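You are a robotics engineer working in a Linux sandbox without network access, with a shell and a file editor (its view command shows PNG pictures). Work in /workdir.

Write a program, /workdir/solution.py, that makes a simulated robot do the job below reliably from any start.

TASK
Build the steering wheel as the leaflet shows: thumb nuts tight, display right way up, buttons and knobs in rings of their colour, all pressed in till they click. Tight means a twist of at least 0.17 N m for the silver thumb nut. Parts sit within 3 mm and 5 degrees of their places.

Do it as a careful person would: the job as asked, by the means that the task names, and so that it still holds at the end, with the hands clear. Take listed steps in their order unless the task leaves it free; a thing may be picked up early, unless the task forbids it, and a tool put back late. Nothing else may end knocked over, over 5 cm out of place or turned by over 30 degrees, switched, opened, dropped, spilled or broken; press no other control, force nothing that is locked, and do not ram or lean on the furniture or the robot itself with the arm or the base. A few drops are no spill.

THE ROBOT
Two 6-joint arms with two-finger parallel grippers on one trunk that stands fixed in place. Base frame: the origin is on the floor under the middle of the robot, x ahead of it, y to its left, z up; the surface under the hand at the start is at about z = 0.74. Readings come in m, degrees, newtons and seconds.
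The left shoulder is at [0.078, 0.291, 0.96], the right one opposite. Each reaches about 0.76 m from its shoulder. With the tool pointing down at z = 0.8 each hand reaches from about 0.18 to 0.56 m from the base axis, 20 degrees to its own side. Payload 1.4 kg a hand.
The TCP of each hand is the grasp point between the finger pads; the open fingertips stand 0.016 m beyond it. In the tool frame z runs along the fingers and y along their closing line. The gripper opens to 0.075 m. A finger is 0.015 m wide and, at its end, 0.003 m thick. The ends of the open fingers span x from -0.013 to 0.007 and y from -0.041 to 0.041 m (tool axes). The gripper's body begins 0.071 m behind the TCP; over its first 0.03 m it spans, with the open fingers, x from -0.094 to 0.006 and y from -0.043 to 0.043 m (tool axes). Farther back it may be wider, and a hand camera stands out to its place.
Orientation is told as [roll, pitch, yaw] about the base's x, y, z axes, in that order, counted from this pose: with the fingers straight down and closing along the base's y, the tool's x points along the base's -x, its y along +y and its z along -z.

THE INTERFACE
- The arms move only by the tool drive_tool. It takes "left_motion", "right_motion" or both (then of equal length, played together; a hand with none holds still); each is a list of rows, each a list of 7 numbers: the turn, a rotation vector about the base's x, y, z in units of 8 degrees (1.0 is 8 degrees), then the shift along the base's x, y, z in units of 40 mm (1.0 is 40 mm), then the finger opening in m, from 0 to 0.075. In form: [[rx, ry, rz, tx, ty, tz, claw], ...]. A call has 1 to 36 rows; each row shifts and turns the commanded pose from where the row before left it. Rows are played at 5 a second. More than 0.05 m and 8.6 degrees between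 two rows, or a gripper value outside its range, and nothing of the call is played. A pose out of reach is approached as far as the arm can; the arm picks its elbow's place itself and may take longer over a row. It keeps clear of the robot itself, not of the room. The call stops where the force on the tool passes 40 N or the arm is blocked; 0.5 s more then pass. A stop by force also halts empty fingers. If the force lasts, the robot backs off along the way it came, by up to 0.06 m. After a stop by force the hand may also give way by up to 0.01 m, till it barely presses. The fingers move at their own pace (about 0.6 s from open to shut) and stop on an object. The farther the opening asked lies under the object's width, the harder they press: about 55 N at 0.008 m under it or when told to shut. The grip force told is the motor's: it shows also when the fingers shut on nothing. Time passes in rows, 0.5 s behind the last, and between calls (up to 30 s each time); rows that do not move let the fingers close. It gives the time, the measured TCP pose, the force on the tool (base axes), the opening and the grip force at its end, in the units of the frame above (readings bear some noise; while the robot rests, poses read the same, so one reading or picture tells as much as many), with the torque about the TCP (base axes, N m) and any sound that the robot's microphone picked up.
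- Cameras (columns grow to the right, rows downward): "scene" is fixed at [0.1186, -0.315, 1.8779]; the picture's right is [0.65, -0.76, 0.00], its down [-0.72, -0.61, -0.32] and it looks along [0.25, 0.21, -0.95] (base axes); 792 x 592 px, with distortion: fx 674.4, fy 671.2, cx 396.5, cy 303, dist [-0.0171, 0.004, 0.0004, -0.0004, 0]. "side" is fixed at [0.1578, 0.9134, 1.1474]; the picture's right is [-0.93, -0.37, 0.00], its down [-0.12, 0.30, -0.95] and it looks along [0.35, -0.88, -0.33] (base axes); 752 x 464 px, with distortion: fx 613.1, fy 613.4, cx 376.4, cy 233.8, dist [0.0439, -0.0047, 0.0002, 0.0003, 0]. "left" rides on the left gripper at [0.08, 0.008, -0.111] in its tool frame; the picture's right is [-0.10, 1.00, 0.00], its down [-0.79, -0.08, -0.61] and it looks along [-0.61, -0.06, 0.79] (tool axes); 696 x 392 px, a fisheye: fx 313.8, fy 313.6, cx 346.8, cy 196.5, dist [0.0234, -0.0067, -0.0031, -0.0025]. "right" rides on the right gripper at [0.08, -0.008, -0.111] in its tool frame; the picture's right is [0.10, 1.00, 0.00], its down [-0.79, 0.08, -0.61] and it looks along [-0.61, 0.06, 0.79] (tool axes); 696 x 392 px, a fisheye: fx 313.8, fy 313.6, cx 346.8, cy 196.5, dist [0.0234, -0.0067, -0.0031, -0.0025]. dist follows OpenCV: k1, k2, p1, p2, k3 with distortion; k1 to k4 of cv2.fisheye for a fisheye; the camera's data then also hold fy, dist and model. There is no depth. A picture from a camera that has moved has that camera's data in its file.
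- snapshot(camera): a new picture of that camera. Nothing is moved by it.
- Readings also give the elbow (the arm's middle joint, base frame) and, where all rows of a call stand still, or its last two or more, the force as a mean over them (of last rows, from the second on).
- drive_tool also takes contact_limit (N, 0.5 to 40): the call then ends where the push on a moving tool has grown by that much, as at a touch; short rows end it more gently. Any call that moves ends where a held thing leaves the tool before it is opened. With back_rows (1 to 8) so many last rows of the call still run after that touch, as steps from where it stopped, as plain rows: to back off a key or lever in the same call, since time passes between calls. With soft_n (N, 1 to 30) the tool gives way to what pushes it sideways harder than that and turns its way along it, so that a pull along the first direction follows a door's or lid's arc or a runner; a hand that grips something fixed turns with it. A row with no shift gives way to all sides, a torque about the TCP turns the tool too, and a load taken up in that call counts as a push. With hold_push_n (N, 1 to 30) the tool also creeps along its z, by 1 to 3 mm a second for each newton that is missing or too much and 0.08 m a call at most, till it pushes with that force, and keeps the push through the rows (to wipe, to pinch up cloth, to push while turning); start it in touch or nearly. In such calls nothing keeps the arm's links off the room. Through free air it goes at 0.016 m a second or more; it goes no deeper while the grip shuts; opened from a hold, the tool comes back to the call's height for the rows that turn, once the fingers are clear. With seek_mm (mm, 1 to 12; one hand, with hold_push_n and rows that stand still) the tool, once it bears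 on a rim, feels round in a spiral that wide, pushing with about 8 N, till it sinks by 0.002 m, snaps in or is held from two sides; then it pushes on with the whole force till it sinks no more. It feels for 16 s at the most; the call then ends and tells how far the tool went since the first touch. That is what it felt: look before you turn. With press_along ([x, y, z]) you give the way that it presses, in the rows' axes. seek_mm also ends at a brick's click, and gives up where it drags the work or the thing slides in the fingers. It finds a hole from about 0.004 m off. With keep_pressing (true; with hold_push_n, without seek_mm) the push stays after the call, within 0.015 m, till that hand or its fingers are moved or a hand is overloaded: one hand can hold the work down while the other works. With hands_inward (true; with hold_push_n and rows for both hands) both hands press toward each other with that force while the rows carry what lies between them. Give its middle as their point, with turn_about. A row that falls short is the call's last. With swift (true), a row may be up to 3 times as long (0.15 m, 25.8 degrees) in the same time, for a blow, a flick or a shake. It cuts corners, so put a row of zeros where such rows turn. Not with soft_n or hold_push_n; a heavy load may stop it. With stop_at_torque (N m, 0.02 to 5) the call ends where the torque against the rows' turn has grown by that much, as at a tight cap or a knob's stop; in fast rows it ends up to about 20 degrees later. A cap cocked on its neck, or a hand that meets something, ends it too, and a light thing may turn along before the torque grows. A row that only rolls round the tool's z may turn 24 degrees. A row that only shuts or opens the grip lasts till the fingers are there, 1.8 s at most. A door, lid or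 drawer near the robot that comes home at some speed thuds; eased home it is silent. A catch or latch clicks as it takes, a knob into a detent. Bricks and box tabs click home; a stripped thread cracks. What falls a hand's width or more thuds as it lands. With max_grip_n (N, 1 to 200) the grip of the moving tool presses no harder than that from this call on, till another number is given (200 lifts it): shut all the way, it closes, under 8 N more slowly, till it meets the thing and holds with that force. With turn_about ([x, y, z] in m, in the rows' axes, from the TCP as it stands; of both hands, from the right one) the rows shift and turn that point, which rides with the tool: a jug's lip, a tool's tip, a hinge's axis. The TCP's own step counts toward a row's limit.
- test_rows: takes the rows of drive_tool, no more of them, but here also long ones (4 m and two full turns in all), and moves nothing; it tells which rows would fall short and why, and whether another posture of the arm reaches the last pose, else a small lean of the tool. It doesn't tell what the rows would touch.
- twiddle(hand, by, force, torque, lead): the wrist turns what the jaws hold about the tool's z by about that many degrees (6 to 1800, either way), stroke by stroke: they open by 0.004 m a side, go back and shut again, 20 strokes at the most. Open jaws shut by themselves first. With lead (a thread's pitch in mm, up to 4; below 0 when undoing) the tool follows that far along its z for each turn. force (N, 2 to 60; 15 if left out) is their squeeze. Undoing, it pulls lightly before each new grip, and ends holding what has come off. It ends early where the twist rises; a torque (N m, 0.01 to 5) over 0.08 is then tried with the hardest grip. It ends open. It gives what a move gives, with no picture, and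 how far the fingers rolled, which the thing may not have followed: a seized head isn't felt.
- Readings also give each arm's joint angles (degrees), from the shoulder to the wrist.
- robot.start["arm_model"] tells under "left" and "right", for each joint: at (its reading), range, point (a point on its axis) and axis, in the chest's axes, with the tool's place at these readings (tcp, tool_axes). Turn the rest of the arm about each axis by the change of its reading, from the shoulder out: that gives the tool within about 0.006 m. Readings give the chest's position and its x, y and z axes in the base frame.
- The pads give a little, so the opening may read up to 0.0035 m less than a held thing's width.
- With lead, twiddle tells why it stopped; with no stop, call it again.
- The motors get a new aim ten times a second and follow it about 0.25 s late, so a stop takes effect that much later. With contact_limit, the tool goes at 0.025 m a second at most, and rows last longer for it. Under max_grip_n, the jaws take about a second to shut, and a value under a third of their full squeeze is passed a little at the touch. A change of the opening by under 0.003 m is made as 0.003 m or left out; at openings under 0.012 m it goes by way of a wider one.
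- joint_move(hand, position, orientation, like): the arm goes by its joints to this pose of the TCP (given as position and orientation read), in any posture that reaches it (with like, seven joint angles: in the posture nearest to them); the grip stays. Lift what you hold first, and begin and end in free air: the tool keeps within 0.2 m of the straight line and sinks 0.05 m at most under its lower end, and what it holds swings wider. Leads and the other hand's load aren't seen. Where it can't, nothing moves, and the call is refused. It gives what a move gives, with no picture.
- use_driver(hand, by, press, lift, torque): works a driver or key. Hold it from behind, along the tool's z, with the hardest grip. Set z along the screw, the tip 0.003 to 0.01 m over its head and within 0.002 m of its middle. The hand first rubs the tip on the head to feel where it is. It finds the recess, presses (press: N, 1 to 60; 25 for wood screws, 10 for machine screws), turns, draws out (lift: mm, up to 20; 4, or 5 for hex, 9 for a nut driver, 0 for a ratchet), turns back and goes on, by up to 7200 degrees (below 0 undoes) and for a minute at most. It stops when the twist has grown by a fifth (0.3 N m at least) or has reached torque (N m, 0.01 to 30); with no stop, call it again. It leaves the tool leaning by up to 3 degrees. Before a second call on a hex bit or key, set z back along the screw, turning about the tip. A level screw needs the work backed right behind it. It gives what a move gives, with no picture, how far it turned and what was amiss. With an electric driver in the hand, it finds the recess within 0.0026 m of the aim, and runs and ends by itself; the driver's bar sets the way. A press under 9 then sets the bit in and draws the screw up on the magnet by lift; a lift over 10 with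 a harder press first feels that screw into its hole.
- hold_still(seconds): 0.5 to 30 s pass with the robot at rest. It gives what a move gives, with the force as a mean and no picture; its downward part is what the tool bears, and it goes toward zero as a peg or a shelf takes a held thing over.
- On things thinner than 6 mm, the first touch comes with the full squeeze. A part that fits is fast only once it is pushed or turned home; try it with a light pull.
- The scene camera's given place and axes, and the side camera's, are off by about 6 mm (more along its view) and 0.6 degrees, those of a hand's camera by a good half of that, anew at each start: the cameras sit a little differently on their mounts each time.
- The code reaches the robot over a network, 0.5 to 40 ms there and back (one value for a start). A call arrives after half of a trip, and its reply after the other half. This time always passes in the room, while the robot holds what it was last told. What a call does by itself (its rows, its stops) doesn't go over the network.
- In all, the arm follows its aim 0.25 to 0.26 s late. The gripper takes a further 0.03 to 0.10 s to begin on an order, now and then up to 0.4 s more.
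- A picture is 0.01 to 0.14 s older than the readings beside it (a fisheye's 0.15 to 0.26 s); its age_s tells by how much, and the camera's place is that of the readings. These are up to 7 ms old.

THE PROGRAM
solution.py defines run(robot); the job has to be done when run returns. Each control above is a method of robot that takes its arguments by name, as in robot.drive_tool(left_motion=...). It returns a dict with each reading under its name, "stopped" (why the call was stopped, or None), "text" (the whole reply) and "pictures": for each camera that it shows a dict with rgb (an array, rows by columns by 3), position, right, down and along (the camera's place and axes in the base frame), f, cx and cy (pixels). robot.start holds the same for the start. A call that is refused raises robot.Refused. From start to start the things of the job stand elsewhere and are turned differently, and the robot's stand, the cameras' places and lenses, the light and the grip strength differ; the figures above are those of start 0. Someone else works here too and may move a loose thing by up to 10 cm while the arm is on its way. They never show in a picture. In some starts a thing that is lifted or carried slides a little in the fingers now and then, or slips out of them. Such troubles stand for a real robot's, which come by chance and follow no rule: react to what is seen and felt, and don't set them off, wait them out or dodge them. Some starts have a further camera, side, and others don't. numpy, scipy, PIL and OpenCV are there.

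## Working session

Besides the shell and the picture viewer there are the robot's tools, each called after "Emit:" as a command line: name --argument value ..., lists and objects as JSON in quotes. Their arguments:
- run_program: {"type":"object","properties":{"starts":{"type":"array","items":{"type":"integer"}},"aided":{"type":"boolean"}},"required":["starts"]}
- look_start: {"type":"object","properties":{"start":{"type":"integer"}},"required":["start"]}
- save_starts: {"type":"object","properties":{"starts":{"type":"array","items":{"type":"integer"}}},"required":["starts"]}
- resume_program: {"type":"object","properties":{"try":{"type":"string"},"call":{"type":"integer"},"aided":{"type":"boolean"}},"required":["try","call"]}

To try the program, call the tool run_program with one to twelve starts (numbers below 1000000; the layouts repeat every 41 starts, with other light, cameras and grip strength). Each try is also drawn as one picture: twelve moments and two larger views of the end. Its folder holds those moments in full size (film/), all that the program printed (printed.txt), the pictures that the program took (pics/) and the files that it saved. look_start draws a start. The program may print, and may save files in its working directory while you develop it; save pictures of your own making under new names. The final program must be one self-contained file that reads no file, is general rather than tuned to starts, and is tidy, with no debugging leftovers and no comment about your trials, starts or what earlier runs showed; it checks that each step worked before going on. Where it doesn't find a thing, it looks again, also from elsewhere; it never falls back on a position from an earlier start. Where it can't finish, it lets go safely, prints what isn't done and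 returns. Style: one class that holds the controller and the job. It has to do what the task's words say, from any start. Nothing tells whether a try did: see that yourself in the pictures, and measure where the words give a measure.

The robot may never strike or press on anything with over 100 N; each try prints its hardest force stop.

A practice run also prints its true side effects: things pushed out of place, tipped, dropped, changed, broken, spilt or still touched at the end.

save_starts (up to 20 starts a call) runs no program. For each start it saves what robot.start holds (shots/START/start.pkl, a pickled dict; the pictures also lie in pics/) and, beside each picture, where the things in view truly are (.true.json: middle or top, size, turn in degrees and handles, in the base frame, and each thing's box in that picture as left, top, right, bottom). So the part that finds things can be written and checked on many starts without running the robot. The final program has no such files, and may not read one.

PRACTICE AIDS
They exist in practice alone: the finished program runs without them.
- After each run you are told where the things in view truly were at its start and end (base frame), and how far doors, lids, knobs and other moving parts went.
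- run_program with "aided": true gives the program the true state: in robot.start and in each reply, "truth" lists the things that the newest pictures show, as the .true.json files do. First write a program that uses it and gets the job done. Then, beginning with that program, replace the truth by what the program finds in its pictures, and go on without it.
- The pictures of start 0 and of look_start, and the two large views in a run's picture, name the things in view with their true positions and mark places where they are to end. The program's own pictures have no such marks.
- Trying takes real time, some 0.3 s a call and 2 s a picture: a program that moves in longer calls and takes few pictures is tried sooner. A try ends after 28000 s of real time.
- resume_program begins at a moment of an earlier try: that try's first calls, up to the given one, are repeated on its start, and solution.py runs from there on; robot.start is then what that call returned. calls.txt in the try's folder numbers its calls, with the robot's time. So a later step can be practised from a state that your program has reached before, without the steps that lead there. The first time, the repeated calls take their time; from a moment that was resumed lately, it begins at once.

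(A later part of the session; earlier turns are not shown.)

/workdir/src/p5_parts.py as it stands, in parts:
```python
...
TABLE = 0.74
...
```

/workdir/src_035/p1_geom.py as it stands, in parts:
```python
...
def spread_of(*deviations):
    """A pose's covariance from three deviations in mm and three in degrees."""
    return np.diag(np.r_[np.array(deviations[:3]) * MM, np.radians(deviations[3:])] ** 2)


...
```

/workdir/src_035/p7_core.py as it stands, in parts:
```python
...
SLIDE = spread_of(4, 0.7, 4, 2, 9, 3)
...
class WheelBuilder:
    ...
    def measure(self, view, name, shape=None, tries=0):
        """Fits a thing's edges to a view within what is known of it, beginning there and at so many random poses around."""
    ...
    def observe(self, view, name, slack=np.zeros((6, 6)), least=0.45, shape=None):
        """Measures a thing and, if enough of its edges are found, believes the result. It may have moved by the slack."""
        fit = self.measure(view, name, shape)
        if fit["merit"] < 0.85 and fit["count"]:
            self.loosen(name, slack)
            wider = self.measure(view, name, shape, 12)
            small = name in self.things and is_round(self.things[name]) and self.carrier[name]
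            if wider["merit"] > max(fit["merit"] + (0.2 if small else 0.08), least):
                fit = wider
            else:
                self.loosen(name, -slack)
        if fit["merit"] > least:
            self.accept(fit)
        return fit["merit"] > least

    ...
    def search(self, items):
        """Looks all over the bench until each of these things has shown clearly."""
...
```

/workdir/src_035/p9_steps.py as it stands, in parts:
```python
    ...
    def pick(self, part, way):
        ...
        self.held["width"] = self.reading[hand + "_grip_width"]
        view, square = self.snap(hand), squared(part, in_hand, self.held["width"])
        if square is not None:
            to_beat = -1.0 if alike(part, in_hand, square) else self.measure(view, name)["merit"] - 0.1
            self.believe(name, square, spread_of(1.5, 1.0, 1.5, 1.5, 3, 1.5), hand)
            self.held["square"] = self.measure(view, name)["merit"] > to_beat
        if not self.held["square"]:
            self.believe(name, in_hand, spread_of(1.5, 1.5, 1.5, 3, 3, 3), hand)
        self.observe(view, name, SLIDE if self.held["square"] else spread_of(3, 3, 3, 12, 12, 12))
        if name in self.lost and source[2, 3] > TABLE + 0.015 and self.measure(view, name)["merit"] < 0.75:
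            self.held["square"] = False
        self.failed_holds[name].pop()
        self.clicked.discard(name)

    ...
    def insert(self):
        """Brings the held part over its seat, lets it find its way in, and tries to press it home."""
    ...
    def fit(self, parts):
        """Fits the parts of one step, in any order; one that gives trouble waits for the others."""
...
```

```bash
cd /workdir && cat > dev/wide.py <<'E'
import re,glob,sys
import numpy as np
np.set_printoptions(precision=1,suppress=True,linewidth=200)
num=r'\[([-0-9. ]+)\]'
for f in sorted(glob.glob('runs/0[3-9]*_start*/log.txt')):
    held=False; touched=False; seen=set()
    for l in open(f):
        if 'plan_load' in l and '->' in l: held=True; touched=False
        if '====' in l or 'release' in l: held=False
        if 'hold_push_n' in l: touched=True
        m=re.search(r'see . (\w+ (?:button|knob)|thumb nut \d) ok WIDE (\S+) n(\d+) '+num+r'.*true \S.* t(\d+) bel-true '+num+r' y\S+ t(\d+)',l)
        if m and held and (m[1],touched) not in seen:
            seen.add((m[1],touched))
            st=np.array(m[4].split(),float); e=np.array(m[6].split(),float)
            print(f.split('/')[1],l.split()[0],m[1],'T' if touched else '-',m[2],'step %.0fmm %.0fdeg'%(np.linalg.norm(st[:3]),np.linalg.norm(st[3:5])),'err after',e,'tilt true',m[5],'bel',m[7])
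E
python dev/wide.py | cut -c1-160
```

```text
034_start62 [608] purple knob - 0.00/0.90 step 4mm 25deg err after [-5.3  1.1  3.2] tilt true 117 bel 116
034_start70 [459] white button T 0.24/0.51 step 3mm 7deg err after [-0.5 -1.9  2. ] tilt true 1 bel 8
034_start75 [893] purple knob - 0.73/0.97 step 3mm 1deg err after [ 85.4 824.   36.8] tilt true 0 bel 103
034_start75 [936] purple knob T 0.27/0.50 step 2mm 5deg err after [171.5 456.6  54. ] tilt true 0 bel 2
035_start82 [530] blue button T 0.23/0.54 step 6mm 10deg err after [-5.7 -3.1  2. ] tilt true 2 bel 10
035_start83 [503] white button - 0.60/0.80 step 9mm 25deg err after [ -3.9 -11.7  -5.8] tilt true 1 bel 25
035_start83 [515] white button T 0.11/0.75 step 7mm 8deg err after [-1.7 -5.5  1. ] tilt true 17 bel 6
035_start84 [672] blue button T 0.21/0.52 step 5mm 10deg err after [-3.6  0.6 -1.6] tilt true 2 bel 11
035_start84 [863] green button T 0.52/0.74 step 6mm 13deg err after [5.3 8.8 2. ] tilt true 8 bel 10
035_start84 [1055] purple knob T 0.41/0.65 step 4mm 11deg err after [-1.   2.2 -3.6] tilt true 1 bel 10
035_start85 [502] white button T -0.00/0.61 step 5mm 5deg err after [ 4.  -2.2 -6.3] tilt true 1 bel 6
035_start85 [566] blue button T -0.00/0.59 step 5mm 1deg err after [ 5.   0.3 -7. ] tilt true 4 bel 2
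035_start87 [570] white button T 0.30/0.87 step 4mm 15deg err after [-0.7  0.4 -2.6] tilt true 5 bel 16
035_start89 [660] orange button T 0.29/0.89 step 5mm 33deg err after [-1.8  4.9 -3.4] tilt true 32 bel 29
035_start89 [783] green button T 0.14/0.68 step 5mm 12deg err after [-4.8  0.5 -2.2] tilt true 2 bel 11
035_start90 [531] blue button - 0.61/0.87 step 7mm 5deg err after [-2.   3.5 -3.7] tilt true 88 bel 87
035_start90 [744] red button T 0.52/0.72 step 5mm 9deg err after [-3.   3.2  2.2] tilt true 1 bel 9
035_start91 [515] white button T 0.33/0.54 step 13mm 8deg err after [-5.3  3.7 12.5] tilt true 3 bel 8
035_start91 [604] yellow button T 0.41/0.64 step 5mm 10deg err after [-1.6  4.2 -2.4] tilt true 2 bel 10
035_start92 [545] white button T 0.22/0.58 step 13mm 2deg err after [-4.   2.8 10.3] tilt true 0 bel 1
035_start93 [575] white button T 0.14/0.48 step 14mm 10deg err after [-6.4  1.1 11. ] tilt true 1 bel 9
035_start93 [871] green button T 0.31/0.64 step 5mm 15deg err after [-0.6 -0.6 -5.7] tilt true 2 bel 14
035_start93 [951] gold knob T 0.27/0.60 step 2mm 17deg err after [-3.5  3.4 -4.5] tilt true 56 bel 22
```

```bash
cd /workdir && cat > dev/sq.py <<'E'
import re,glob,sys
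num=r'\[([-0-9. ]+)\]'
tot=0
for f in sorted(glob.glob('runs/0[3-9]*_start*/log.txt')):
    prev='';rough=False
    for l in open(f):
        if ' plan ->' in l: rough='ROUGH' in l
        if 'plan_load -> sqTrue' in l:
            m=re.search(r'see . (.*?) (ok WIDE|ok|NO) (\S+) n(\d+).*?(?:true \S.* t(\d+) bel-true '+num+r' y\S+ t(\d+))?$',prev.strip())
            if m:
                tot+=1
                mer=float(m[3].split('/')[0]) if m[2]!='ok WIDE' else float(m[3].split('/')[1])
                bad=m[5] and abs(int(m[5])-int(m[7]))>7
                if mer<0.5 or bad: print(f.split('/')[1],l.split()[0],m[1],m[2],m[3],'R' if rough else '','true',m[5],'bel',m[7],m[6],l.split('->')[1].strip()[:22],'BAD' if bad else '')
        prev=l
print(tot)
E
python dev/sq.py | cut -c1-150
```

```text
031_start15 [132] display ok WIDE 0.42/0.51 R true 179 bel 170  5.7  1.  10.8 sqTrue w43.8 place [ 3 BAD
031_start2 [116] display ok 0.85 R true 71 bel 19 -18.1 -24.7   1.2 sqTrue w44.6 place [ 4 BAD
031_start42 [136] display ok WIDE 0.50/0.89 R true 180 bel 170  1.8 -0.7 -5.3 sqTrue w43.2 place [ 4 BAD
031_start5 [107] display NO 0.33/0.12 R true 174 bel 170  4.9  0.7 -3.4 sqTrue w44.3 place [ 4 
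034_start62 [604] purple knob ok 0.89  true 121 bel 109 -2.8 -5.2  7.5 sqTrue w20.3 place [ 2 BAD
034_start64 [352] thumb nut 1 ok WIDE 0.52/0.83  true 135 bel 27  1.2 -1.1  0.5 sqTrue w20.5 seat BAD
034_start64 [923] purple knob NO 0.45/0.45  true 90 bel 88 0.2 0.5 2.6 sqTrue w20.2 seat 
034_start69 [1056] green button ok 0.50/0.65  true 1 bel 75 7.1 3.6 0.1 sqTrue w16.8 seat BAD
034_start74 [302] thumb nut 1 ok 0.57/0.69  true 180 bel 2 -0.4 -0.8 -0.2 sqTrue w20.3 seat BAD
034_start74 [333] thumb nut 1 ok 0.76/0.77  true 179 bel 1 -2.5 -0.4  3.5 sqTrue w20.0 place [ 3 BAD
034_start74 [368] thumb nut 1 NO 0.00 R true 179 bel 179 -4.4 -2.5 -0.8 sqTrue w20.5 place [ 2 
034_start74 [469] purple knob NO 0.39/0.52  true 89 bel 0 -0.8 -4.8  0.6 sqTrue w20.8 seat BAD
034_start74 [1153] red button ok 0.82/0.83  true 73 bel 81 -1.5 -2.   2.7 sqTrue w16.5 place [ 2 BAD
034_start75 [399] thumb nut 2 ok 0.68/0.67  true 180 bel 1  1.4 -0.   0.1 sqTrue w20.8 seat BAD
034_start75 [453] thumb nut 2 ok 0.69/0.69  true 180 bel 1 0.7 0.9 2.8 sqTrue w21.4 place [41 BAD
034_start75 [770] display ok 0.85 R true 0 bel 22  19.8 136.2  42.8 sqTrue w43.5 place [ 3 BAD
034_start75 [798] display ok 0.69/0.73  true 0 bel 10 -182.2   45.5   25.2 sqTrue w43.5 place [47 BAD
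034_start75 [891] purple knob ok 0.81/0.85 R true 0 bel 177 160.1 352.1  93.2 sqTrue w20.5 place [36 BAD
034_start75 [922] purple knob ok 0.97  true 0 bel 91  84.5 832.3  30.2 sqTrue w20.2 seat BAD
035_start90 [529] blue button NO 0.16/0.33 R true 90 bel 92 6.8 1.  1.6 sqTrue w18.5 place [31 
035_start90 [767] green button NO 0.20/0.20 R true 90 bel 91 -0.4  2.9 -0.  sqTrue w16.8 place [ 2 
035_start93 [777] red button NO 0.32/0.32  true 72 bel 72 1.  0.3 1.  sqTrue w16.4 place [40 
035_start93 [938] gold knob NO 0.30/0.41 R true 1 bel 33 -0.5  2.3  2.2 sqTrue w22.6 seat BAD
510
```

```bash
cd /workdir && python - <<'E'
import sys; sys.path.insert(0,'dev'); from ed import *
sub(P7,'''            if wider["merit"] > max(fit["merit"] + (0.2 if small else 0.08), least):''','''            if wider["merit"] > (max(fit["merit"] + 0.2, 0.82) if small else max(fit["merit"] + 0.08, least)):''')
sub(P9,'''        self.observe(view, name, SLIDE if self.held["square"] else spread_of(3, 3, 3, 12, 12, 12))
        if name in self.lost and source[2, 3] > TABLE + 0.015 and self.measure(view, name)["merit"] < 0.75:
''','''        seen = self.observe(view, name, SLIDE if self.held["square"] else spread_of(3, 3, 3, 12, 12, 12))
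        if not seen or name in self.lost and source[2, 3] > TABLE + 0.015 and self.measure(view, name)["merit"] < 0.75:
''')
E
grep -c "is not tight" runs/03*/log.txt | tr '\n' ' ' | sed 's#runs/##g; s#/log.txt##g'; echo; dev/L 035 92 340 398 150 | grep -v "see \| n1 " | cut -c1-150 | head -70
```

```text
030_start0:0 030_start2:0 030_start3:0 031_start15:0 031_start18:0 031_start19:0 031_start2:0 031_start22:0 031_start23:0 031_start25:0 031_start28:0 031_start29:0 031_start30:0 031_start42:0 031_start5:0 034_start62:1 034_start63:0 034_start64:0 034_start66:0 034_start69:0 034_start70:0 034_start72:0 034_start74:0 034_start75:0 034_start76:0 034_start77:0 034_start78:0 035_start82:0 035_start83:0 035_start84:1 035_start85:1 035_start86:0 035_start87:0 035_start88:1 035_start89:0 035_start90:1 035_start91:0 035_start92:1 035_start93:1 
[340] d l n6 t698 [544 37 842 -30 23 0] e54 {'contact_limit': 15} F [1.9 -1.9 3.] tz -0.02 w21.7 g52 
[341] d l n7 t700 [544 37 842 -30 23 0] e55 {'hold_push_n': 3} F [1.5 -0.8 3.6] tz 0.02 w21.7 g52 
[343] look_at_work -> (([-1. , -1. , 13.1]), 'tilt 0.6')
[343] height_over_seat -> 13.2
[344] d l n2 t705 [545 38 835 -30 23 0] e56 {'hold_push_n': 8, 'seek_mm': 5} F [-0.8 0.8 6.6] tz 0.0 w21.7 g52 row 2: it sank and bears again, or is h
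[345] look_at_work -> (([0.3, 0.3, 6.5]), 'tilt 0.4')
[345] height_over_seat -> 6.3
[346] d l n6 t707 [545 38 835 -30 23 0] e56 {'hold_push_n': 2} F [-1. 0.5 2.2] tz 0.0 w21.7 g52 
[346] release 
[348] d l n6 t710 [544 37 870 -30 23 0] e50 F [-0.7 1.2 -0.7] tz -0.03 w32.8 g0 
[350] seen_at_seat -> (([0.2, 0.3, 6.6, -0.2, 0.4, 0.]), '| true [547 32 822] y12 t0 bel-true [1.3 2.5 -5.6] y-89 t0')
[350] plan_strokes -> ('left', 'pitch 38', -29, 65)
[352] d l n6 t714 [540 39 874 -29 37 0] e81 F [2.4 -1.7 0.] tz -0.01 w35.8 g0 
[354] d l n7 t716 [544 37 857 -29 38 0] e83 {'contact_limit': 15} F [0.1 -0.4 -0.2] tz -0.01 w35.8 g0 
[356] d l n6 t718 [543 37 844 -29 38 0] e85 {'contact_limit': 15} F [-0.3 -0.1 0.6] tz -0.05 w35.8 g0 
[357] d l n6 t719 [543 38 832 -28 38 0] e86 {'contact_limit': 15} F [1.1 -0.5 0.7] tz -0.03 w35.8 g0 
[358] d l n9 t722 [546 34 833 -9 39 0] e82 {'swift': True} F [-0.7 0.8 1.8] tz 0.0 w35.8 g0 
[359] d l n7 t724 [544 38 827 -17 38 0] e84 {'swift': True} F [1.4 -0.4 0.3] tz 0.07 w35.8 g0 
[360] d l n4 t725 [545 37 827 -27 38 0] e85 {'swift': True} F [1.9 -0.7 -0.9] tz 0.03 w35.8 g0 
[361] d l n4 t726 [547 38 829 -37 38 0] e85 {'swift': True} F [-0.1 0.4 -1.1] tz -0.01 w35.8 g0 
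[362] d l n4 t728 [547 38 831 -47 38 1] e83 {'swift': True} F [-0.4 0.5 0.9] tz 0.01 w35.8 g0 
[363] d l n13 t731 [545 33 832 -4 38 0] e80 {'swift': True} F [-0.1 0.3 0.9] tz -0.03 w35.8 g0 
[364] d l n11 t734 [548 38 831 -52 39 0] e83 {'swift': True, 'stop_at_torque': 0.24} F [-1.2 0.6 -0.4] tz 0.06 w20.6 g23 
[365] d l n13 t737 [542 36 832 -4 38 0] e81 {'swift': True} F [-0.6 0.1 1.3] tz -0.02 w35.8 g0 
[366] d l n11 t740 [546 39 831 -52 38 0] e82 {'swift': True, 'stop_at_torque': 0.24} F [-2.2 2. 4.9] tz 0.02 w20.6 g22 
[367] d l n19 t744 [544 29 831 37 37 0] e45 {'swift': True} F [-0.6 0.5 0.5] tz -0.01 w35.6 g0 
[368] d l n23 t749 [550 42 829 -91 38 0] e53 {'swift': True, 'stop_at_torque': 0.24} F [-1.8 0.7 -1.1] tz 0.03 w20.8 g26 
[369] d l n24 t754 [544 31 830 36 38 0] e46 {'swift': True} F [-1.6 1.4 0.4] tz -0.03 w35.8 g0 
[370] d l n23 t760 [551 42 830 -92 38 1] e53 {'swift': True, 'stop_at_torque': 0.24} F [-1.8 0.7 0.2] tz 0.06 w20.9 g24 
[371] d l n24 t765 [544 29 831 36 38 0] e46 {'swift': True} F [-2.9 2.2 0.8] tz -0.03 w35.9 g0 
[372] d l n23 t770 [551 43 831 -92 38 1] e52 {'swift': True, 'stop_at_torque': 0.24} F [-2.7 0.5 -1.2] tz 0.06 w21.6 g30 
[373] d l n24 t775 [544 32 830 36 38 0] e46 {'swift': True} F [0.5 -0.5 -0.3] tz -0.02 w35.6 g0 
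[374] d l n23 t781 [551 42 829 -92 38 1] e53 {'swift': True, 'stop_at_torque': 0.24} F [-1.6 -1.8 -4.9] tz 0.07 w21.8 g31 
[375] d l n24 t786 [542 32 830 37 38 0] e46 {'swift': True} F [1.5 -1.3 -0.6] tz -0.05 w35.9 g0 
[376] d l n23 t792 [551 42 830 -92 38 1] e53 {'swift': True, 'stop_at_torque': 0.24} F [-3.1 0.2 -4.6] tz 0.02 w21.7 g23 
[377] d l n24 t798 [544 32 835 36 38 0] e47 {'swift': True} F [-1.6 2.2 0.7] tz -0.04 w35.8 g0 
[378] d l n23 t803 [551 41 833 -92 39 1] e52 {'swift': True, 'stop_at_torque': 0.24} F [0.2 0.4 4.] tz 0.08 w20.8 g14 
[379] d l n24 t808 [542 33 829 36 38 0] e48 {'swift': True} F [0.5 -0.7 0.2] tz -0.02 w35.8 g0 
[380] d l n23 t814 [551 42 830 -92 38 0] e52 {'swift': True, 'stop_at_torque': 0.24} F [-3.8 -0.5 -3.9] tz 0.02 w21.2 g24 
[381] d l n24 t819 [544 30 833 37 38 0] e46 {'swift': True} F [0.2 -0.6 1.1] tz -0.04 w36.1 g0 
[382] d l n23 t825 [551 42 832 -92 38 1] e52 {'swift': True, 'stop_at_torque': 0.24} F [-2.1 0.7 1.1] tz 0.01 w21.5 g25 
[383] d l n24 t830 [544 31 832 36 38 0] e46 {'swift': True} F [-1.1 1.4 -0.6] tz -0.01 w36.5 g0 
[384] d l n23 t836 [551 41 832 -92 39 1] e53 {'swift': True, 'stop_at_torque': 0.24} F [-2.1 0.8 -1.4] tz 0.05 w21.8 g30 
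[385] d l n24 t841 [542 32 831 36 38 0] e48 {'swift': True} F [1.4 0.6 0.1] tz -0.03 w35.8 g0 
[386] d l n23 t846 [551 42 830 -92 38 0] e52 {'swift': True, 'stop_at_torque': 0.24} F [-1.9 0.2 -1.] tz 0.06 w22.0 g25 
[387] d l n24 t851 [543 31 833 36 38 0] e47 {'swift': True} F [-2. 2.5 0.5] tz -0.02 w36.0 g0 
[388] d l n23 t856 [551 41 832 -92 39 1] e52 {'swift': True, 'stop_at_torque': 0.24} F [-3.9 0.3 -0.6] tz 0.03 w20.6 g19 
[389] d l n24 t862 [544 32 832 36 38 0] e48 {'swift': True} F [-0.9 2.1 0.4] tz -0.03 w35.6 g0 
[390] d l n23 t867 [551 42 830 -92 38 1] e52 {'swift': True, 'stop_at_torque': 0.24} F [-2.7 0.2 -0.7] tz 0.03 w21.4 g23 
[391] d l n24 t873 [544 32 831 36 38 0] e46 {'swift': True} F [-3. 2.3 -0.5] tz 0.02 w36.2 g0 
[392] d l n23 t878 [551 41 831 -92 38 1] e52 {'swift': True, 'stop_at_torque': 0.24} F [-1. 0.7 0.1] tz 0.05 w21.7 g26 
[393] d l n24 t883 [554 27 839 37 40 -2] e46 {'swift': True} F [-2.1 0.8 3.9] tz -0.04 w35.5 g0 
[394] d l n23 t888 [552 32 836 -93 41 3] e57 {'swift': True, 'stop_at_torque': 0.24} F [-2. -1.6 2.7] tz 0.0 w18.4 g0 
[396] d l n6 t891 [540 43 863 -93 39 3] e58 F [3. -2.1 -0.4] tz -0.01 w36.4 g0 
[397] seen_at_seat -> (([0.6, -0.1, 1.2, -1. , -0. , -0.]), '| true [547 32 817] y-12 t0 bel-true [1.4 2.5 -0.7] y-89 t0')
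[397] TROUBLE in tighten the thumb nut 2 is not tight
[397] recover 
[398] d l n6 t893 [535 43 899 -93 38 3] e53 F [3.5 -0.6 1.] tz -0.02 w36.4 g0 
[398] ==== thumb nut 3 t893
[398] plan -> right cost 0.09 tool [434 -34 759 22 24 0] rel pitch 24 w22.0 seat
```

```bash
cd /workdir && for s in 84 85 88 90 93; do n=$(grep -m1 "is not tight" runs/035_start$s/log.txt | sed 's/^\[\([0-9]*\)\].*/\1/'); echo "## $s"; dev/L 035 $s $((n-130)) $n 150 | grep "plan_strokes" | tail -1; dev/L 035 $s $((n-11)) $n 150 | grep -v "see \| n1 " | sed "s/{'swift': True//; s/'stop_at_torque': 0.24}//" | cut -c1-150; done; grep -c "is not tight" runs/03[23]*/printed.txt | tr '\n' ' ' | sed 's#runs/##g; s#/printed.txt##g'
```

```text
## 84
[399] plan_strokes -> ('left', 'pitch 46', -29, 48)
[455] d l n19 t1062 [599 40 830 -74 46 0] e49 ,  F [-2.6 -1. -0.7] tz 0.07 w20.7 g25 
[456] d l n21 t1066 [592 33 831 19 46 0] e52 } F [-2.8 3.1 0.6] tz 0.0 w35.5 g0 
[457] d l n19 t1072 [599 40 830 -75 46 1] e50 ,  F [-2.1 -1.5 -0.1] tz 0.08 w20.7 g21 
[458] d l n21 t1077 [594 31 832 19 46 0] e51 } F [-4.1 1.9 -0.9] tz -0.02 w35.5 g0 
[459] d l n19 t1081 [599 40 831 -74 46 1] e50 ,  F [-2. -1.6 0.] tz 0.04 w20.7 g25 
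[460] d l n21 t1086 [593 33 831 19 46 0] e51 } F [-1.7 2.7 0.4] tz -0.04 w36.7 g0 
[461] d l n19 t1091 [599 41 829 -73 46 0] e49 ,  F [-2.7 -0.6 0.2] tz 0.33 w20.7 g25 
[462] d l n17 t1095 [572 48 825 -10 41 4] e74 } F [-15.5 7.6 15.1] tz -0.32 w35.1 g0 
[463] d l n7 t1097 [577 44 823 -17 41 0] e76 } F [-17.3 7.2 17.2] tz -0.11 w14.8 g0 
[465] d l n6 t1099 [585 44 860 -17 43 1] e72 F [0.9 0.6 -0.7] tz -0.02 w35.9 g0 
[466] seen_at_seat -> (([0. , 0.2, 0.1, 0.1, 0.3, -0.]), '| true [597 32 816] y176 t0 bel-true [2.1 2.4 0.4] y-90 t0')
[466] TROUBLE in tighten the thumb nut 2 is not tight
[466] recover 
## 85
[247] plan_strokes -> ('right', 'pitch 2', 16, 90)
[281] d r n17 t525 [501 -173 832 -72 3 -1] e78 ,  F [1.9 0. 2.6] tz 0.02 w20.8 g25 
[282] d r n19 t529 [501 -175 832 106 2 0] e80 } F [2.2 0.2 0.2] tz -0.01 w35.7 g0 
[283] d r n17 t534 [501 -172 831 -72 3 -1] e78 ,  F [3.2 -0.4 -0.3] tz 0.04 w20.8 g25 
[284] d r n19 t538 [501 -174 832 106 2 0] e80 } F [1.6 1.2 -0.3] tz 0.01 w35.7 g0 
[285] d r n17 t542 [501 -172 832 -72 3 -1] e78 ,  F [0.7 -1.1 0.4] tz 0.06 w20.5 g24 
[286] d r n19 t546 [500 -174 831 106 2 0] e80 } F [3.3 1.2 -0.6] tz -0.03 w35.5 g0 
[287] d r n17 t550 [501 -172 831 -72 3 -1] e78 ,  F [1.6 -0.6 0.1] tz 0.01 w20.8 g25 
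[288] d r n19 t554 [501 -174 832 106 2 0] e80 } F [2. 0. 0.4] tz -0.02 w35.7 g0 
[289] d r n17 t558 [518 -169 833 -5 6 1] e66 ,  F [0. -0.9 0.1] tz -0.02 w16.8 g0 row 11: the held thing left the
[291] d r n6 t560 [517 -171 870 -5 6 0] e60 F [0. -0.2 -1.] tz -0.01 w35.7 g0 
[292] seen_at_seat -> (([0.2, -0.4, 0.7, 0.4, 0.6, 0.]), '| true [497 -172 816] y-98 t0 bel-true [3.8 -1.6 0.5] y-90 t0')
[292] TROUBLE in tighten the thumb nut 1 is not tight
[292] recover 
## 88
[320] plan_strokes -> ('left', 'pitch 22', -31, 75)
[358] d l n20 t795 [501 36 833 -105 22 0] e51 ,  F [-2.8 1.1 0.4] tz 0.07 w21.9 g27 
[359] d l n22 t800 [498 28 834 44 22 0] e47 } F [-1.6 1.8 -0.1] tz -0.02 w35.9 g0 
[360] d l n20 t805 [500 35 832 -105 23 1] e53 ,  F [-3.2 1.1 1.3] tz 0.04 w20.8 g11 
[361] d l n22 t810 [497 29 833 43 22 0] e47 } F [-0.2 0.2 0.5] tz 0.02 w35.9 g0 
[362] d l n20 t814 [500 34 831 -105 23 1] e52 ,  F [-3. 0.2 0.6] tz 0.01 w20.5 g21 
[363] d l n22 t819 [497 29 831 44 22 0] e48 } F [-2.4 1. 0.2] tz -0.02 w35.6 g0 
[364] d l n20 t824 [500 34 831 -105 22 1] e52 ,  F [-4.6 1.3 0.5] tz 0.03 w20.5 g22 
[365] d l n22 t829 [497 29 835 44 22 0] e48 } F [0.2 0.8 1.] tz 0.0 w35.6 g0 
[366] d l n20 t832 [503 27 835 -63 25 1] e70 ,  F [-2.4 -1.1 0.1] tz 0.02 w18.9 g0 row 15: the held thing left th
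[368] d l n6 t835 [503 28 872 -63 25 1] e64 F [1.3 -0.8 0.3] tz -0.02 w35.9 g0 
[369] seen_at_seat -> (([0.1, 0.1, -0.3, 0.1, 0.1, 0.1]), '| true [497 32 816] y148 t0 bel-true [2. -0.7 0.4] y-90 t0')
[369] TROUBLE in tighten the thumb nut 2 is not tight
[369] recover 
## 90
[335] plan_strokes -> ('right', 'pitch 2', 36, 90)
[371] d r n19 t754 [447 -67 830 126 2 0] e78 } F [1.2 1.6 0.] tz -0.01 w35.7 g0 
[372] d r n17 t758 [450 -67 829 -53 3 -1] e73 ,  F [3. 0.3 -0.6] tz 0.07 w20.5 g27 
[373] d r n19 t763 [447 -67 831 126 2 0] e78 } F [1.4 0.8 -0.8] tz -0.01 w35.5 g0 
[374] d r n17 t767 [449 -67 831 -52 2 -1] e73 ,  F [1.5 0.2 0.2] tz 0.01 w20.8 g26 
[375] d r n19 t771 [447 -69 831 126 2 0] e78 } F [1.8 2.1 -1.4] tz -0.03 w35.7 g0 
[376] d r n17 t775 [450 -67 831 -52 2 -1] e73 ,  F [2.2 0.7 -0.7] tz 0.06 w21.0 g27 
[377] d r n19 t779 [446 -68 831 126 2 0] e78 } F [2.1 1.5 0.3] tz 0.0 w36.0 g0 
[378] d r n17 t783 [459 -62 833 32 5 -1] e60 ,  F [1.7 -0.3 0.3] tz 0.05 w17.0 g0 row 10: the held thing left the
[380] d r n6 t785 [460 -61 871 31 5 -1] e52 F [-0.9 -0.4 -0.9] tz -0.04 w36.0 g0 
[382] seen_at_seat -> (([-0.1, -0. , 1.5, -0.4, 0.7, -0.]), '| true [447 -68 816] y10 t0 bel-true [1.2 0.3 0.1] y-90 t0')
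[382] TROUBLE in tighten the thumb nut 2 is not tight
[382] recover 
## 93
[256] plan_strokes -> ('right', 'pitch 42', 18, 60)
[302] d r n22 t641 [594 -116 830 -40 43 0] e50 ,  F [-0.3 -2.9 0.2] tz 0.02 w21.8 g32 
[303] d r n24 t646 [596 -127 831 78 42 0] e48 } F [-0.9 -0.1 0.] tz -0.01 w35.9 g0 
[304] d r n22 t651 [596 -117 831 -40 43 0] e51 ,  F [-0.4 -2.5 0.3] tz 0.03 w20.7 g19 
[305] d r n24 t656 [597 -128 830 78 42 0] e47 } F [-3.8 0.2 -0.7] tz -0.01 w35.5 g0 
[306] d r n22 t661 [594 -117 831 -40 43 1] e52 ,  F [-1.2 -2.6 0.5] tz 0.01 w21.8 g27 
[307] d r n24 t667 [597 -127 830 78 42 0] e47 } F [-3.4 -0.4 0.3] tz -0.02 w35.9 g0 
[308] d r n22 t672 [596 -118 831 -40 43 1] e51 ,  F [0.7 -3.7 -1.] tz 0.14 w20.7 g18 
[309] d r n24 t677 [597 -128 831 78 42 0] e46 } F [-4.5 0.4 0.4] tz -0.01 w35.9 g0 
[310] d r n22 t683 [600 -121 837 -18 45 1] e75 ,  F [1.4 -0.3 2.] tz -0.02 w16.8 g1 row 18: the held thing left t
[312] d r n6 t685 [602 -120 875 -18 45 1] e70 F [0.2 1.1 -1.2] tz -0.04 w35.9 g0 
[313] seen_at_seat -> (([0.1, 0.3, 0. , -0.2, 0.3, -0.]), '| true [597 -122 816] y-95 t0 bel-true [1.7 0.8 -0.3] y-89 t0')
[313] TROUBLE in tighten the thumb nut 1 is not tight
[313] recover grep: runs/03[23]*/printed.txt: No such file or directory
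```

```bash
cd /workdir && for s in 84 89; do n=$(grep -m1 "TROUBLE in insert the seat" runs/035_start$s/log.txt | sed 's/^\[\([0-9]*\)\].*/\1/'); echo "## $s"; dev/L 035 $s $((n-14)) $((n+14)) 170 | grep -v " n1 " | cut -c1-165; done
```

```text
## 84
[884] d r n3 t2016 [650 -106 818 80 76 -3] e50 F [-0.4 3.4 20.3] tz -0.08 w16.8 g54 
[885] d r n3 t2017 [649 -106 815 80 76 -2] e49 F [-2.1 1.9 23.9] tz -0.03 w16.8 g55 
[886] d r n3 t2018 [647 -106 808 80 76 -1] e50 F [-1.4 1.9 28.] tz -0.03 w16.8 g56 
[887] d r n3 t2020 [647 -106 805 80 76 -1] e48 F [-4.8 1. 35.2] tz -0.03 w16.8 g55 
[888] d r n8 t2022 [651 -105 820 80 76 -3] e49 F [3.7 6.3 12.5] tz -0.01 w16.8 g54 
[890] see r green button NO 0.38/0.40 n61 [-0.2 -0.5 0.8 -0.3 0. 0.] sd [0.2 0.7 0.3 1. 0.5 1.4] | true [650 -97 814] y-41 t19 bel-true [3.5 3.5 -5.6] y80 t7
[890] see r wheel plate NO 0.00 n0 [0. 0. 0. 0. 0. 0.] sd [4.7 4.5 6.3 0.4 1.2 0.7] | true [598 4 800] y-90 t0 bel-true [2.6 2.9 -0.3] y-90 t1
[890] look_at_work -> (([1.8, -2.4, 5.4]), 'tilt 6.7')
[890] height_over_seat -> 5.2
[891] d r n6 t2025 [652 -108 824 79 74 -3] e50 {'hold_push_n': 2} F [3.8 7.2 8.3] tz 0.05 w16.8 g55 
[892] d r n15 t2029 [646 -124 862 75 68 2] e47 F [0.6 1.2 -1.1] tz 0.0 w16.8 g55 
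[894] see r green button ok WIDE 0.47/0.68 n145 [-0.4 -1.8 1.7 -21.6 6. 1.2] sd [1.3 3.9 4. 8.7 3.7 2.6] | true [643 -120 848] y-45 t28 bel-true [5.1 4.9 2.] y76 t24
[894] see r wheel plate NO 0.30/0.31 n271 [3. -0.2 -1.5 -0. -1.2 0.3] sd [3.8 3.6 4.9 0.4 0.9 0.5] | true [598 4 800] y-90 t0 bel-true [2.6 2.9 -0.3] y-90 t1
[894] look_at_work -> (([-3.6, -24.2, 47.]), 'tilt 24.3')
[895] d r n21 t2036 [648 -115 863 73 89 1] e71 {'contact_limit': 15} F [-2.6 0. 1.7] tz 0.0 w16.8 g55 
[896] see r green button ok 0.51/0.54 n144 [-0.3 -1.1 -0.7 -0.6 -0.3 -0.2] sd [0.6 2.3 1.4 2. 0.8 2.2] | true [645 -107 853] y-49 t7 bel-true [5. 3.5 1.5] y73 t4
[896] see r wheel plate NO 0.00 n0 [0. 0. 0. 0. 0. 0.] sd [3.7 3.6 4. 0.2 0.8 0.6] | true [598 4 800] y-90 t0 bel-true [2.6 2.9 -0.3] y-90 t1
[896] look_at_work -> (([-1.7, -12.5, 51.6]), 'tilt 4.0')
[897] d r n9 t2039 [646 -114 856 75 91 3] e68 {'contact_limit': 15} F [1.1 -2.1 2.1] tz -0.12 w16.8 g55 row 6: TOUCH 
[898] see r green button ok 0.50/0.53 n145 [-0.1 -0.2 -0.1 -0.2 0.1 0.7] sd [0.5 2. 1.3 1.8 0.6 2.1] | true [644 -109 846] y-48 t6 bel-true [4.4 6.9 2.] y76 t4
[898] see r wheel plate NO 0.00 n0 [0. 0. 0. 0. 0. 0.] sd [3.7 3.5 4.2 0.2 0.8 0.6] | true [598 4 800] y-90 t0 bel-true [2.6 2.9 -0.3] y-90 t1
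[898] look_at_work -> (([-3.3, -11.1, 45.]), 'tilt 3.8')
[898] distrust 
[898] TROUBLE in insert the seat of the green button does not show
[898] recover 
[899] d r n6 t2041 [647 -114 892 75 91 3] e69 F [2.8 0. -1.] tz 0.0 w16.8 g55 
[899] plan_load -> sqTrue w16.8 place [382 -306 749 60 90] tool [387 -298 761 60 3 -1]
[899] lay_down 
[900] d r n21 t2048 [387 -297 793 60 3 -1] e114 F [-0.4 0.8 0.8] tz -0.01 w16.8 g55 
[901] see r green button ok 0.95 n151 [-0.4 -1.3 1.9 -1.1 0.2 0.] sd [0.5 1.1 1.8 1.8 2. 0.4] | true [383 -307 783] y-28 t92 bel-true [-0.9 2.1 -0.3] y-90 t91
[902] d r n8 t2050 [387 -298 773 60 4 -1] e115 {'contact_limit': 15} F [-0.7 0. 0.5] tz 0.0 w16.8 g55 
[903] d r n8 t2052 [387 -298 766 60 4 -1] e116 {'hold_push_n': 3} F [-0.1 0.2 0.8] tz 0.0 w16.8 g55 
[904] d r n6 t2054 [387 -298 761 60 4 -1] e116 {'hold_push_n': 3} F [-0.2 0.3 1.] tz 0.0 w16.8 g55 
[905] d r n6 t2056 [386 -298 759 60 4 -1] e116 {'hold_push_n': 3} F [-0.9 0.6 5.1] tz -0.01 w16.8 g55 
[906] d r n6 t2057 [387 -298 759 60 4 -1] e116 {'hold_push_n': 3} F [0.4 0.6 5.] tz 0.0 w16.8 g56 
[906] release 
[908] d r n6 t2060 [386 -297 796 60 4 -1] e114 F [-0.2 -0.8 -0.5] tz -0.02 w27.7 g0 
[908] ==== green button t2060
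[908] plan -> right cost 0.41 tool [390 -293 756 60 -32 0] rel pitch 58 w18.0 seat
[909] d r n14 t2064 [424 -78 823 32 60 -1] e143 F [-0.2 0. 1.9] tz 0.04 w74.5 g0 
[910] see r right fingers ok 0.69/0.69 n325 [0.1 -0. 0.1 0. 0. 0.] sd [0.2 0.1 0.1 0.1 0.1 0.1] 
[910] see r wheel plate NO 0.00 n0 [0. 0. 0. 0. 0. 0.] sd [5.7 6.2 14.4 1.3 1.7 1.] | true [598 4 800] y-90 t0 bel-true [2.6 2.9 -0.3] y-90 t1
[911] d r n7 t2066 [473 -46 815 32 60 0] e128 F [-0.5 0.2 1.1] tz 0.0 w74.5 g0 
[912] see r right fingers ok 0.70/0.70 n325 [0. -0. 0.1 0. -0. 0.] sd [0.2 0.1 0.1 0.1 0.1 0.1] 
[912] see r wheel plate NO 0.00 n0 [0. 0. 0. 0. 0. 0.] sd [5.6 6. 12.7 1.3 1.7 1.] | true [598 4 800] y-90 t0 bel-true [2.6 2.9 -0.3] y-90 t1
## 89
[663] see r orange button ok WIDE 0.42/0.92 n131 [-2.2 -4.3 1.9 -30.2 15.8 -1.1] sd [2. 3.6 4. 8. 5. 2.7] | true [592 -165 848] y-80 t36 bel-true [0.6 4.5 0.7] y60 t
[663] see r wheel plate ok 0.84/0.84 n425 [-0.9 1.8 0.3 -0.1 0. 0.2] sd [3.1 2.7 3.4 0.3 0.7 0.4] | true [548 -95 800] y-89 t0 bel-true [0.3 1.3 0.3] y-89 t0
[663] look_at_work -> (([-16.9, -4.8, 45.9]), 'tilt 33.3')
[664] d r n30 t1422 [596 -172 852 62 93 3] e102 {'contact_limit': 15} F [-0.5 0.4 0.7] tz -0.04 w16.5 g52 
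[665] see r orange button ok 0.87 n28 [-0. 0. 0. 0.1 -0. 0.] sd [1. 2. 1.5 1.6 1. 2.2] | true [600 -161 844] y-84 t4 bel-true [1.2 -0.2 -0.2] y61 t3
[665] see r wheel plate NO 0.00 n0 [0. 0. 0. 0. 0. 0.] sd [3.1 3.1 3.3 0.2 0.7 0.5] | true [548 -95 800] y-89 t0 bel-true [0.3 1.3 0.3] y-89 t0
[665] look_at_work -> (([-8.8, -3.2, 41.2]), 'tilt 2.8')
[666] d r n7 t1424 [596 -170 851 63 94 4] e101 {'contact_limit': 15} F [0. -0.3 2.6] tz -0.09 w16.5 g51 row 4: TOUCH 
[667] see r orange button NO 0.00 n0 [0. 0. 0. 0. 0. 0.] sd [0.9 1.8 1.5 1.6 1. 2.2] | true [600 -163 843] y-83 t4 bel-true [0.9 2.9 -0.2] y62 t4
[667] see r wheel plate NO 0.00 n0 [0. 0. 0. 0. 0. 0.] sd [3.2 3.1 3.4 0.2 0.8 0.5] | true [548 -95 800] y-89 t0 bel-true [0.3 1.3 0.3] y-89 t0
[667] look_at_work -> (([-9.2, -2. , 40.2]), 'tilt 3.6')
[668] d r n16 t1426 [597 -170 851 63 94 2] e101 {'contact_limit': 15} F [0.7 0.3 0.5] tz -0.12 w16.5 g53 row 7: TOUCH 
[669] d r n16 t1428 [596 -169 851 62 94 1] e102 {'contact_limit': 15} F [0.8 -0.2 1.1] tz -0.07 w16.5 g53 row 8: TOUCH 
[670] d r n16 t1430 [597 -170 851 62 94 0] e102 {'contact_limit': 15} F [2.1 0. 0.8] tz -0.01 w16.5 g52 row 8: TOUCH 
[671] d r n16 t1432 [597 -170 852 61 95 0] e102 {'contact_limit': 15} F [1.1 0.3 -0.2] tz 0.05 w16.5 g52 row 7: TOUCH 
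[672] d r n7 t1434 [595 -169 868 61 94 1] e104 F [1.8 -0.2 -1.7] tz 0.0 w16.5 g52 
[673] see r orange button ok 0.88 n148 [-1.1 -2.3 -1.7 -1.6 0.9 0.1] sd [0.9 1.8 1.5 1.6 1. 2.2] | true [600 -162 858] y-85 t3 bel-true [-0.3 0.4 -0.5] y61 t2
[673] see r wheel plate NO 0.00 n0 [0. 0. 0. 0. 0. 0.] sd [3.6 3.2 3.7 0.2 0.9 0.6] | true [548 -95 800] y-89 t0 bel-true [0.3 1.3 0.3] y-89 t0
[673] look_at_work -> (([-10.3, -3.5, 54.9]), 'tilt 2.4')
[674] d r n6 t1436 [604 -169 859 61 95 0] e100 {'contact_limit': 15} F [-1.3 0.3 1.4] tz 0.01 w16.5 g52 
[675] see r orange button ok 0.97 n40 [0. 0.1 -0. 0.1 -0. 0.] sd [0.8 1.5 1.2 1.2 0.8 2.] | true [608 -161 852] y-85 t1 bel-true [0.2 -0.3 -2.4] y60 t1
[675] see r wheel plate NO 0.00 n0 [0. 0. 0. 0. 0. 0.] sd [3.5 3.2 3.8 0.3 0.9 0.6] | true [548 -95 800] y-89 t0 bel-true [0.3 1.3 0.3] y-89 t0
[675] look_at_work -> (([-1.8, -3.2, 47.]), 'tilt 0.6')
[676] d r n8 t1438 [604 -170 856 62 97 0] e98 {'contact_limit': 15} F [0.3 -0.8 1.] tz -0.09 w16.5 g52 row 6: TOUCH 
[677] see r orange button ok WIDE -0.00/0.94 n20 [-0. 0. 0.2 -1.3 0.7 -0.1] sd [2.1 3.8 4.2 8.1 5.1 2.8] | true [609 -162 848] y-84 t0 bel-true [-0.3 0.3 -1.7] y61 t
[677] see r wheel plate NO 0.00 n0 [0. 0. 0. 0. 0. 0.] sd [3.6 3.3 3.9 0.3 0.9 0.6] | true [548 -95 800] y-89 t0 bel-true [0.3 1.3 0.3] y-89 t0
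[677] look_at_work -> (([-1.3, -3.7, 43.7]), 'tilt 1.0')
[677] distrust 
[677] TROUBLE in insert the seat of the orange button does not show
[677] recover 
[678] d r n6 t1440 [605 -169 891 62 96 0] e101 F [1.4 -0.8 -1.3] tz -0.02 w16.5 g52 
[678] plan_load -> sqTrue w16.5 place [328 -306 749 -40 90] tool [335 -312 758 -40 8 1]
[678] lay_down 
[679] d r n28 t1448 [334 -310 791 -40 7 1] e130 F [-0.3 -0.4 2.] tz 0.01 w16.5 g52 
[680] see r orange button ok 0.88 n153 [-0.5 0.2 0.6 -0.1 -0.5 0.] sd [2.4 1.8 3.3 4. 4.5 2.8] | true [330 -305 781] y-130 t90 bel-true [-3.5 1.1 1.8] y125 t90
[681] d r n8 t1450 [336 -313 769 -40 7 1] e131 {'contact_limit': 15} F [-0.2 -0.2 0.7] tz 0.01 w16.5 g52 
[682] d r n8 t1452 [336 -313 764 -40 7 1] e132 {'hold_push_n': 3} F [-0.3 -0. 0.8] tz 0.01 w16.5 g52 
[683] d r n6 t1454 [336 -313 760 -40 7 1] e132 {'hold_push_n': 3} F [-0.2 0.2 0.7] tz -0.01 w16.5 g52 
[684] d r n6 t1456 [336 -313 759 -40 7 0] e132 {'hold_push_n': 3} F [-0.9 -0. 3.9] tz 0.02 w16.5 g52 
[684] release 
[686] d r n6 t1459 [337 -313 797 -40 7 1] e129 F [0.2 0.4 -1.2] tz -0.03 w27.5 g0 
[686] ==== red button t1459
[686] plan -> left cost 1.76 tool [295 -46 758 15 9 0] rel pitch 82 w18.0 relay
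[687] d r n14 t1465 [172 -562 968 -71 8 -1] e102 F [0.1 0.2 -1.] tz -0.01 w27.5 g0 
[688] d l n25 t1471 [275 -44 827 -11 9 0] e89 F [-1.1 0.9 0.6] tz -0.04 w75.0 g0 
[689] see l rack ok 1.00 n222 [-0.7 0.7 1. -0. -0.1 0.] sd [3.9 4.1 3.8 0.6 0.5 0.6] 
[689] spot l red button 0.84 p0.85 e0.97 r1 [291 -46 749 16 73] | true [292 -47 749] y-165 t73 bel-true [-0.5 0.8 -0.3] y16 t73
[690] d l n14 t1476 [291 -24 825 -85 9 0] e92 F [1.1 -2.1 -0.3] tz 0.04 w75.0 g0 
[691] see l rack ok 0.99 n222 [-0.2 0.6 1.8 -0.2 -0.2 -0.4] sd [3.6 3.8 3.7 0.6 0.5 0.5] 
[691] see l red button ok 0.83/0.85 n107 [0. 0.8 -0.3 -1.1 -2.6 -0.] sd [0.6 0.6 0.7 6.5 2.8 2.2] | true [292 -47 749] y-165 t73 bel-true [-0.2 1.3 -0.4] y11 t71
[691] see l green button ok 0.99 n79 [-0.4 0.6 -0.2 -0. 0. -2.] sd [0.8 0.9 0.7 0.3 0.3 8.4] | true [338 -23 758] y-90 t0 bel-true [0.4 1. 0.4] y88 t0
[691] plan -> left cost 1.68 tool [295 -45 760 -164 -3 0] rel pitch 74 w18.0 relay
```

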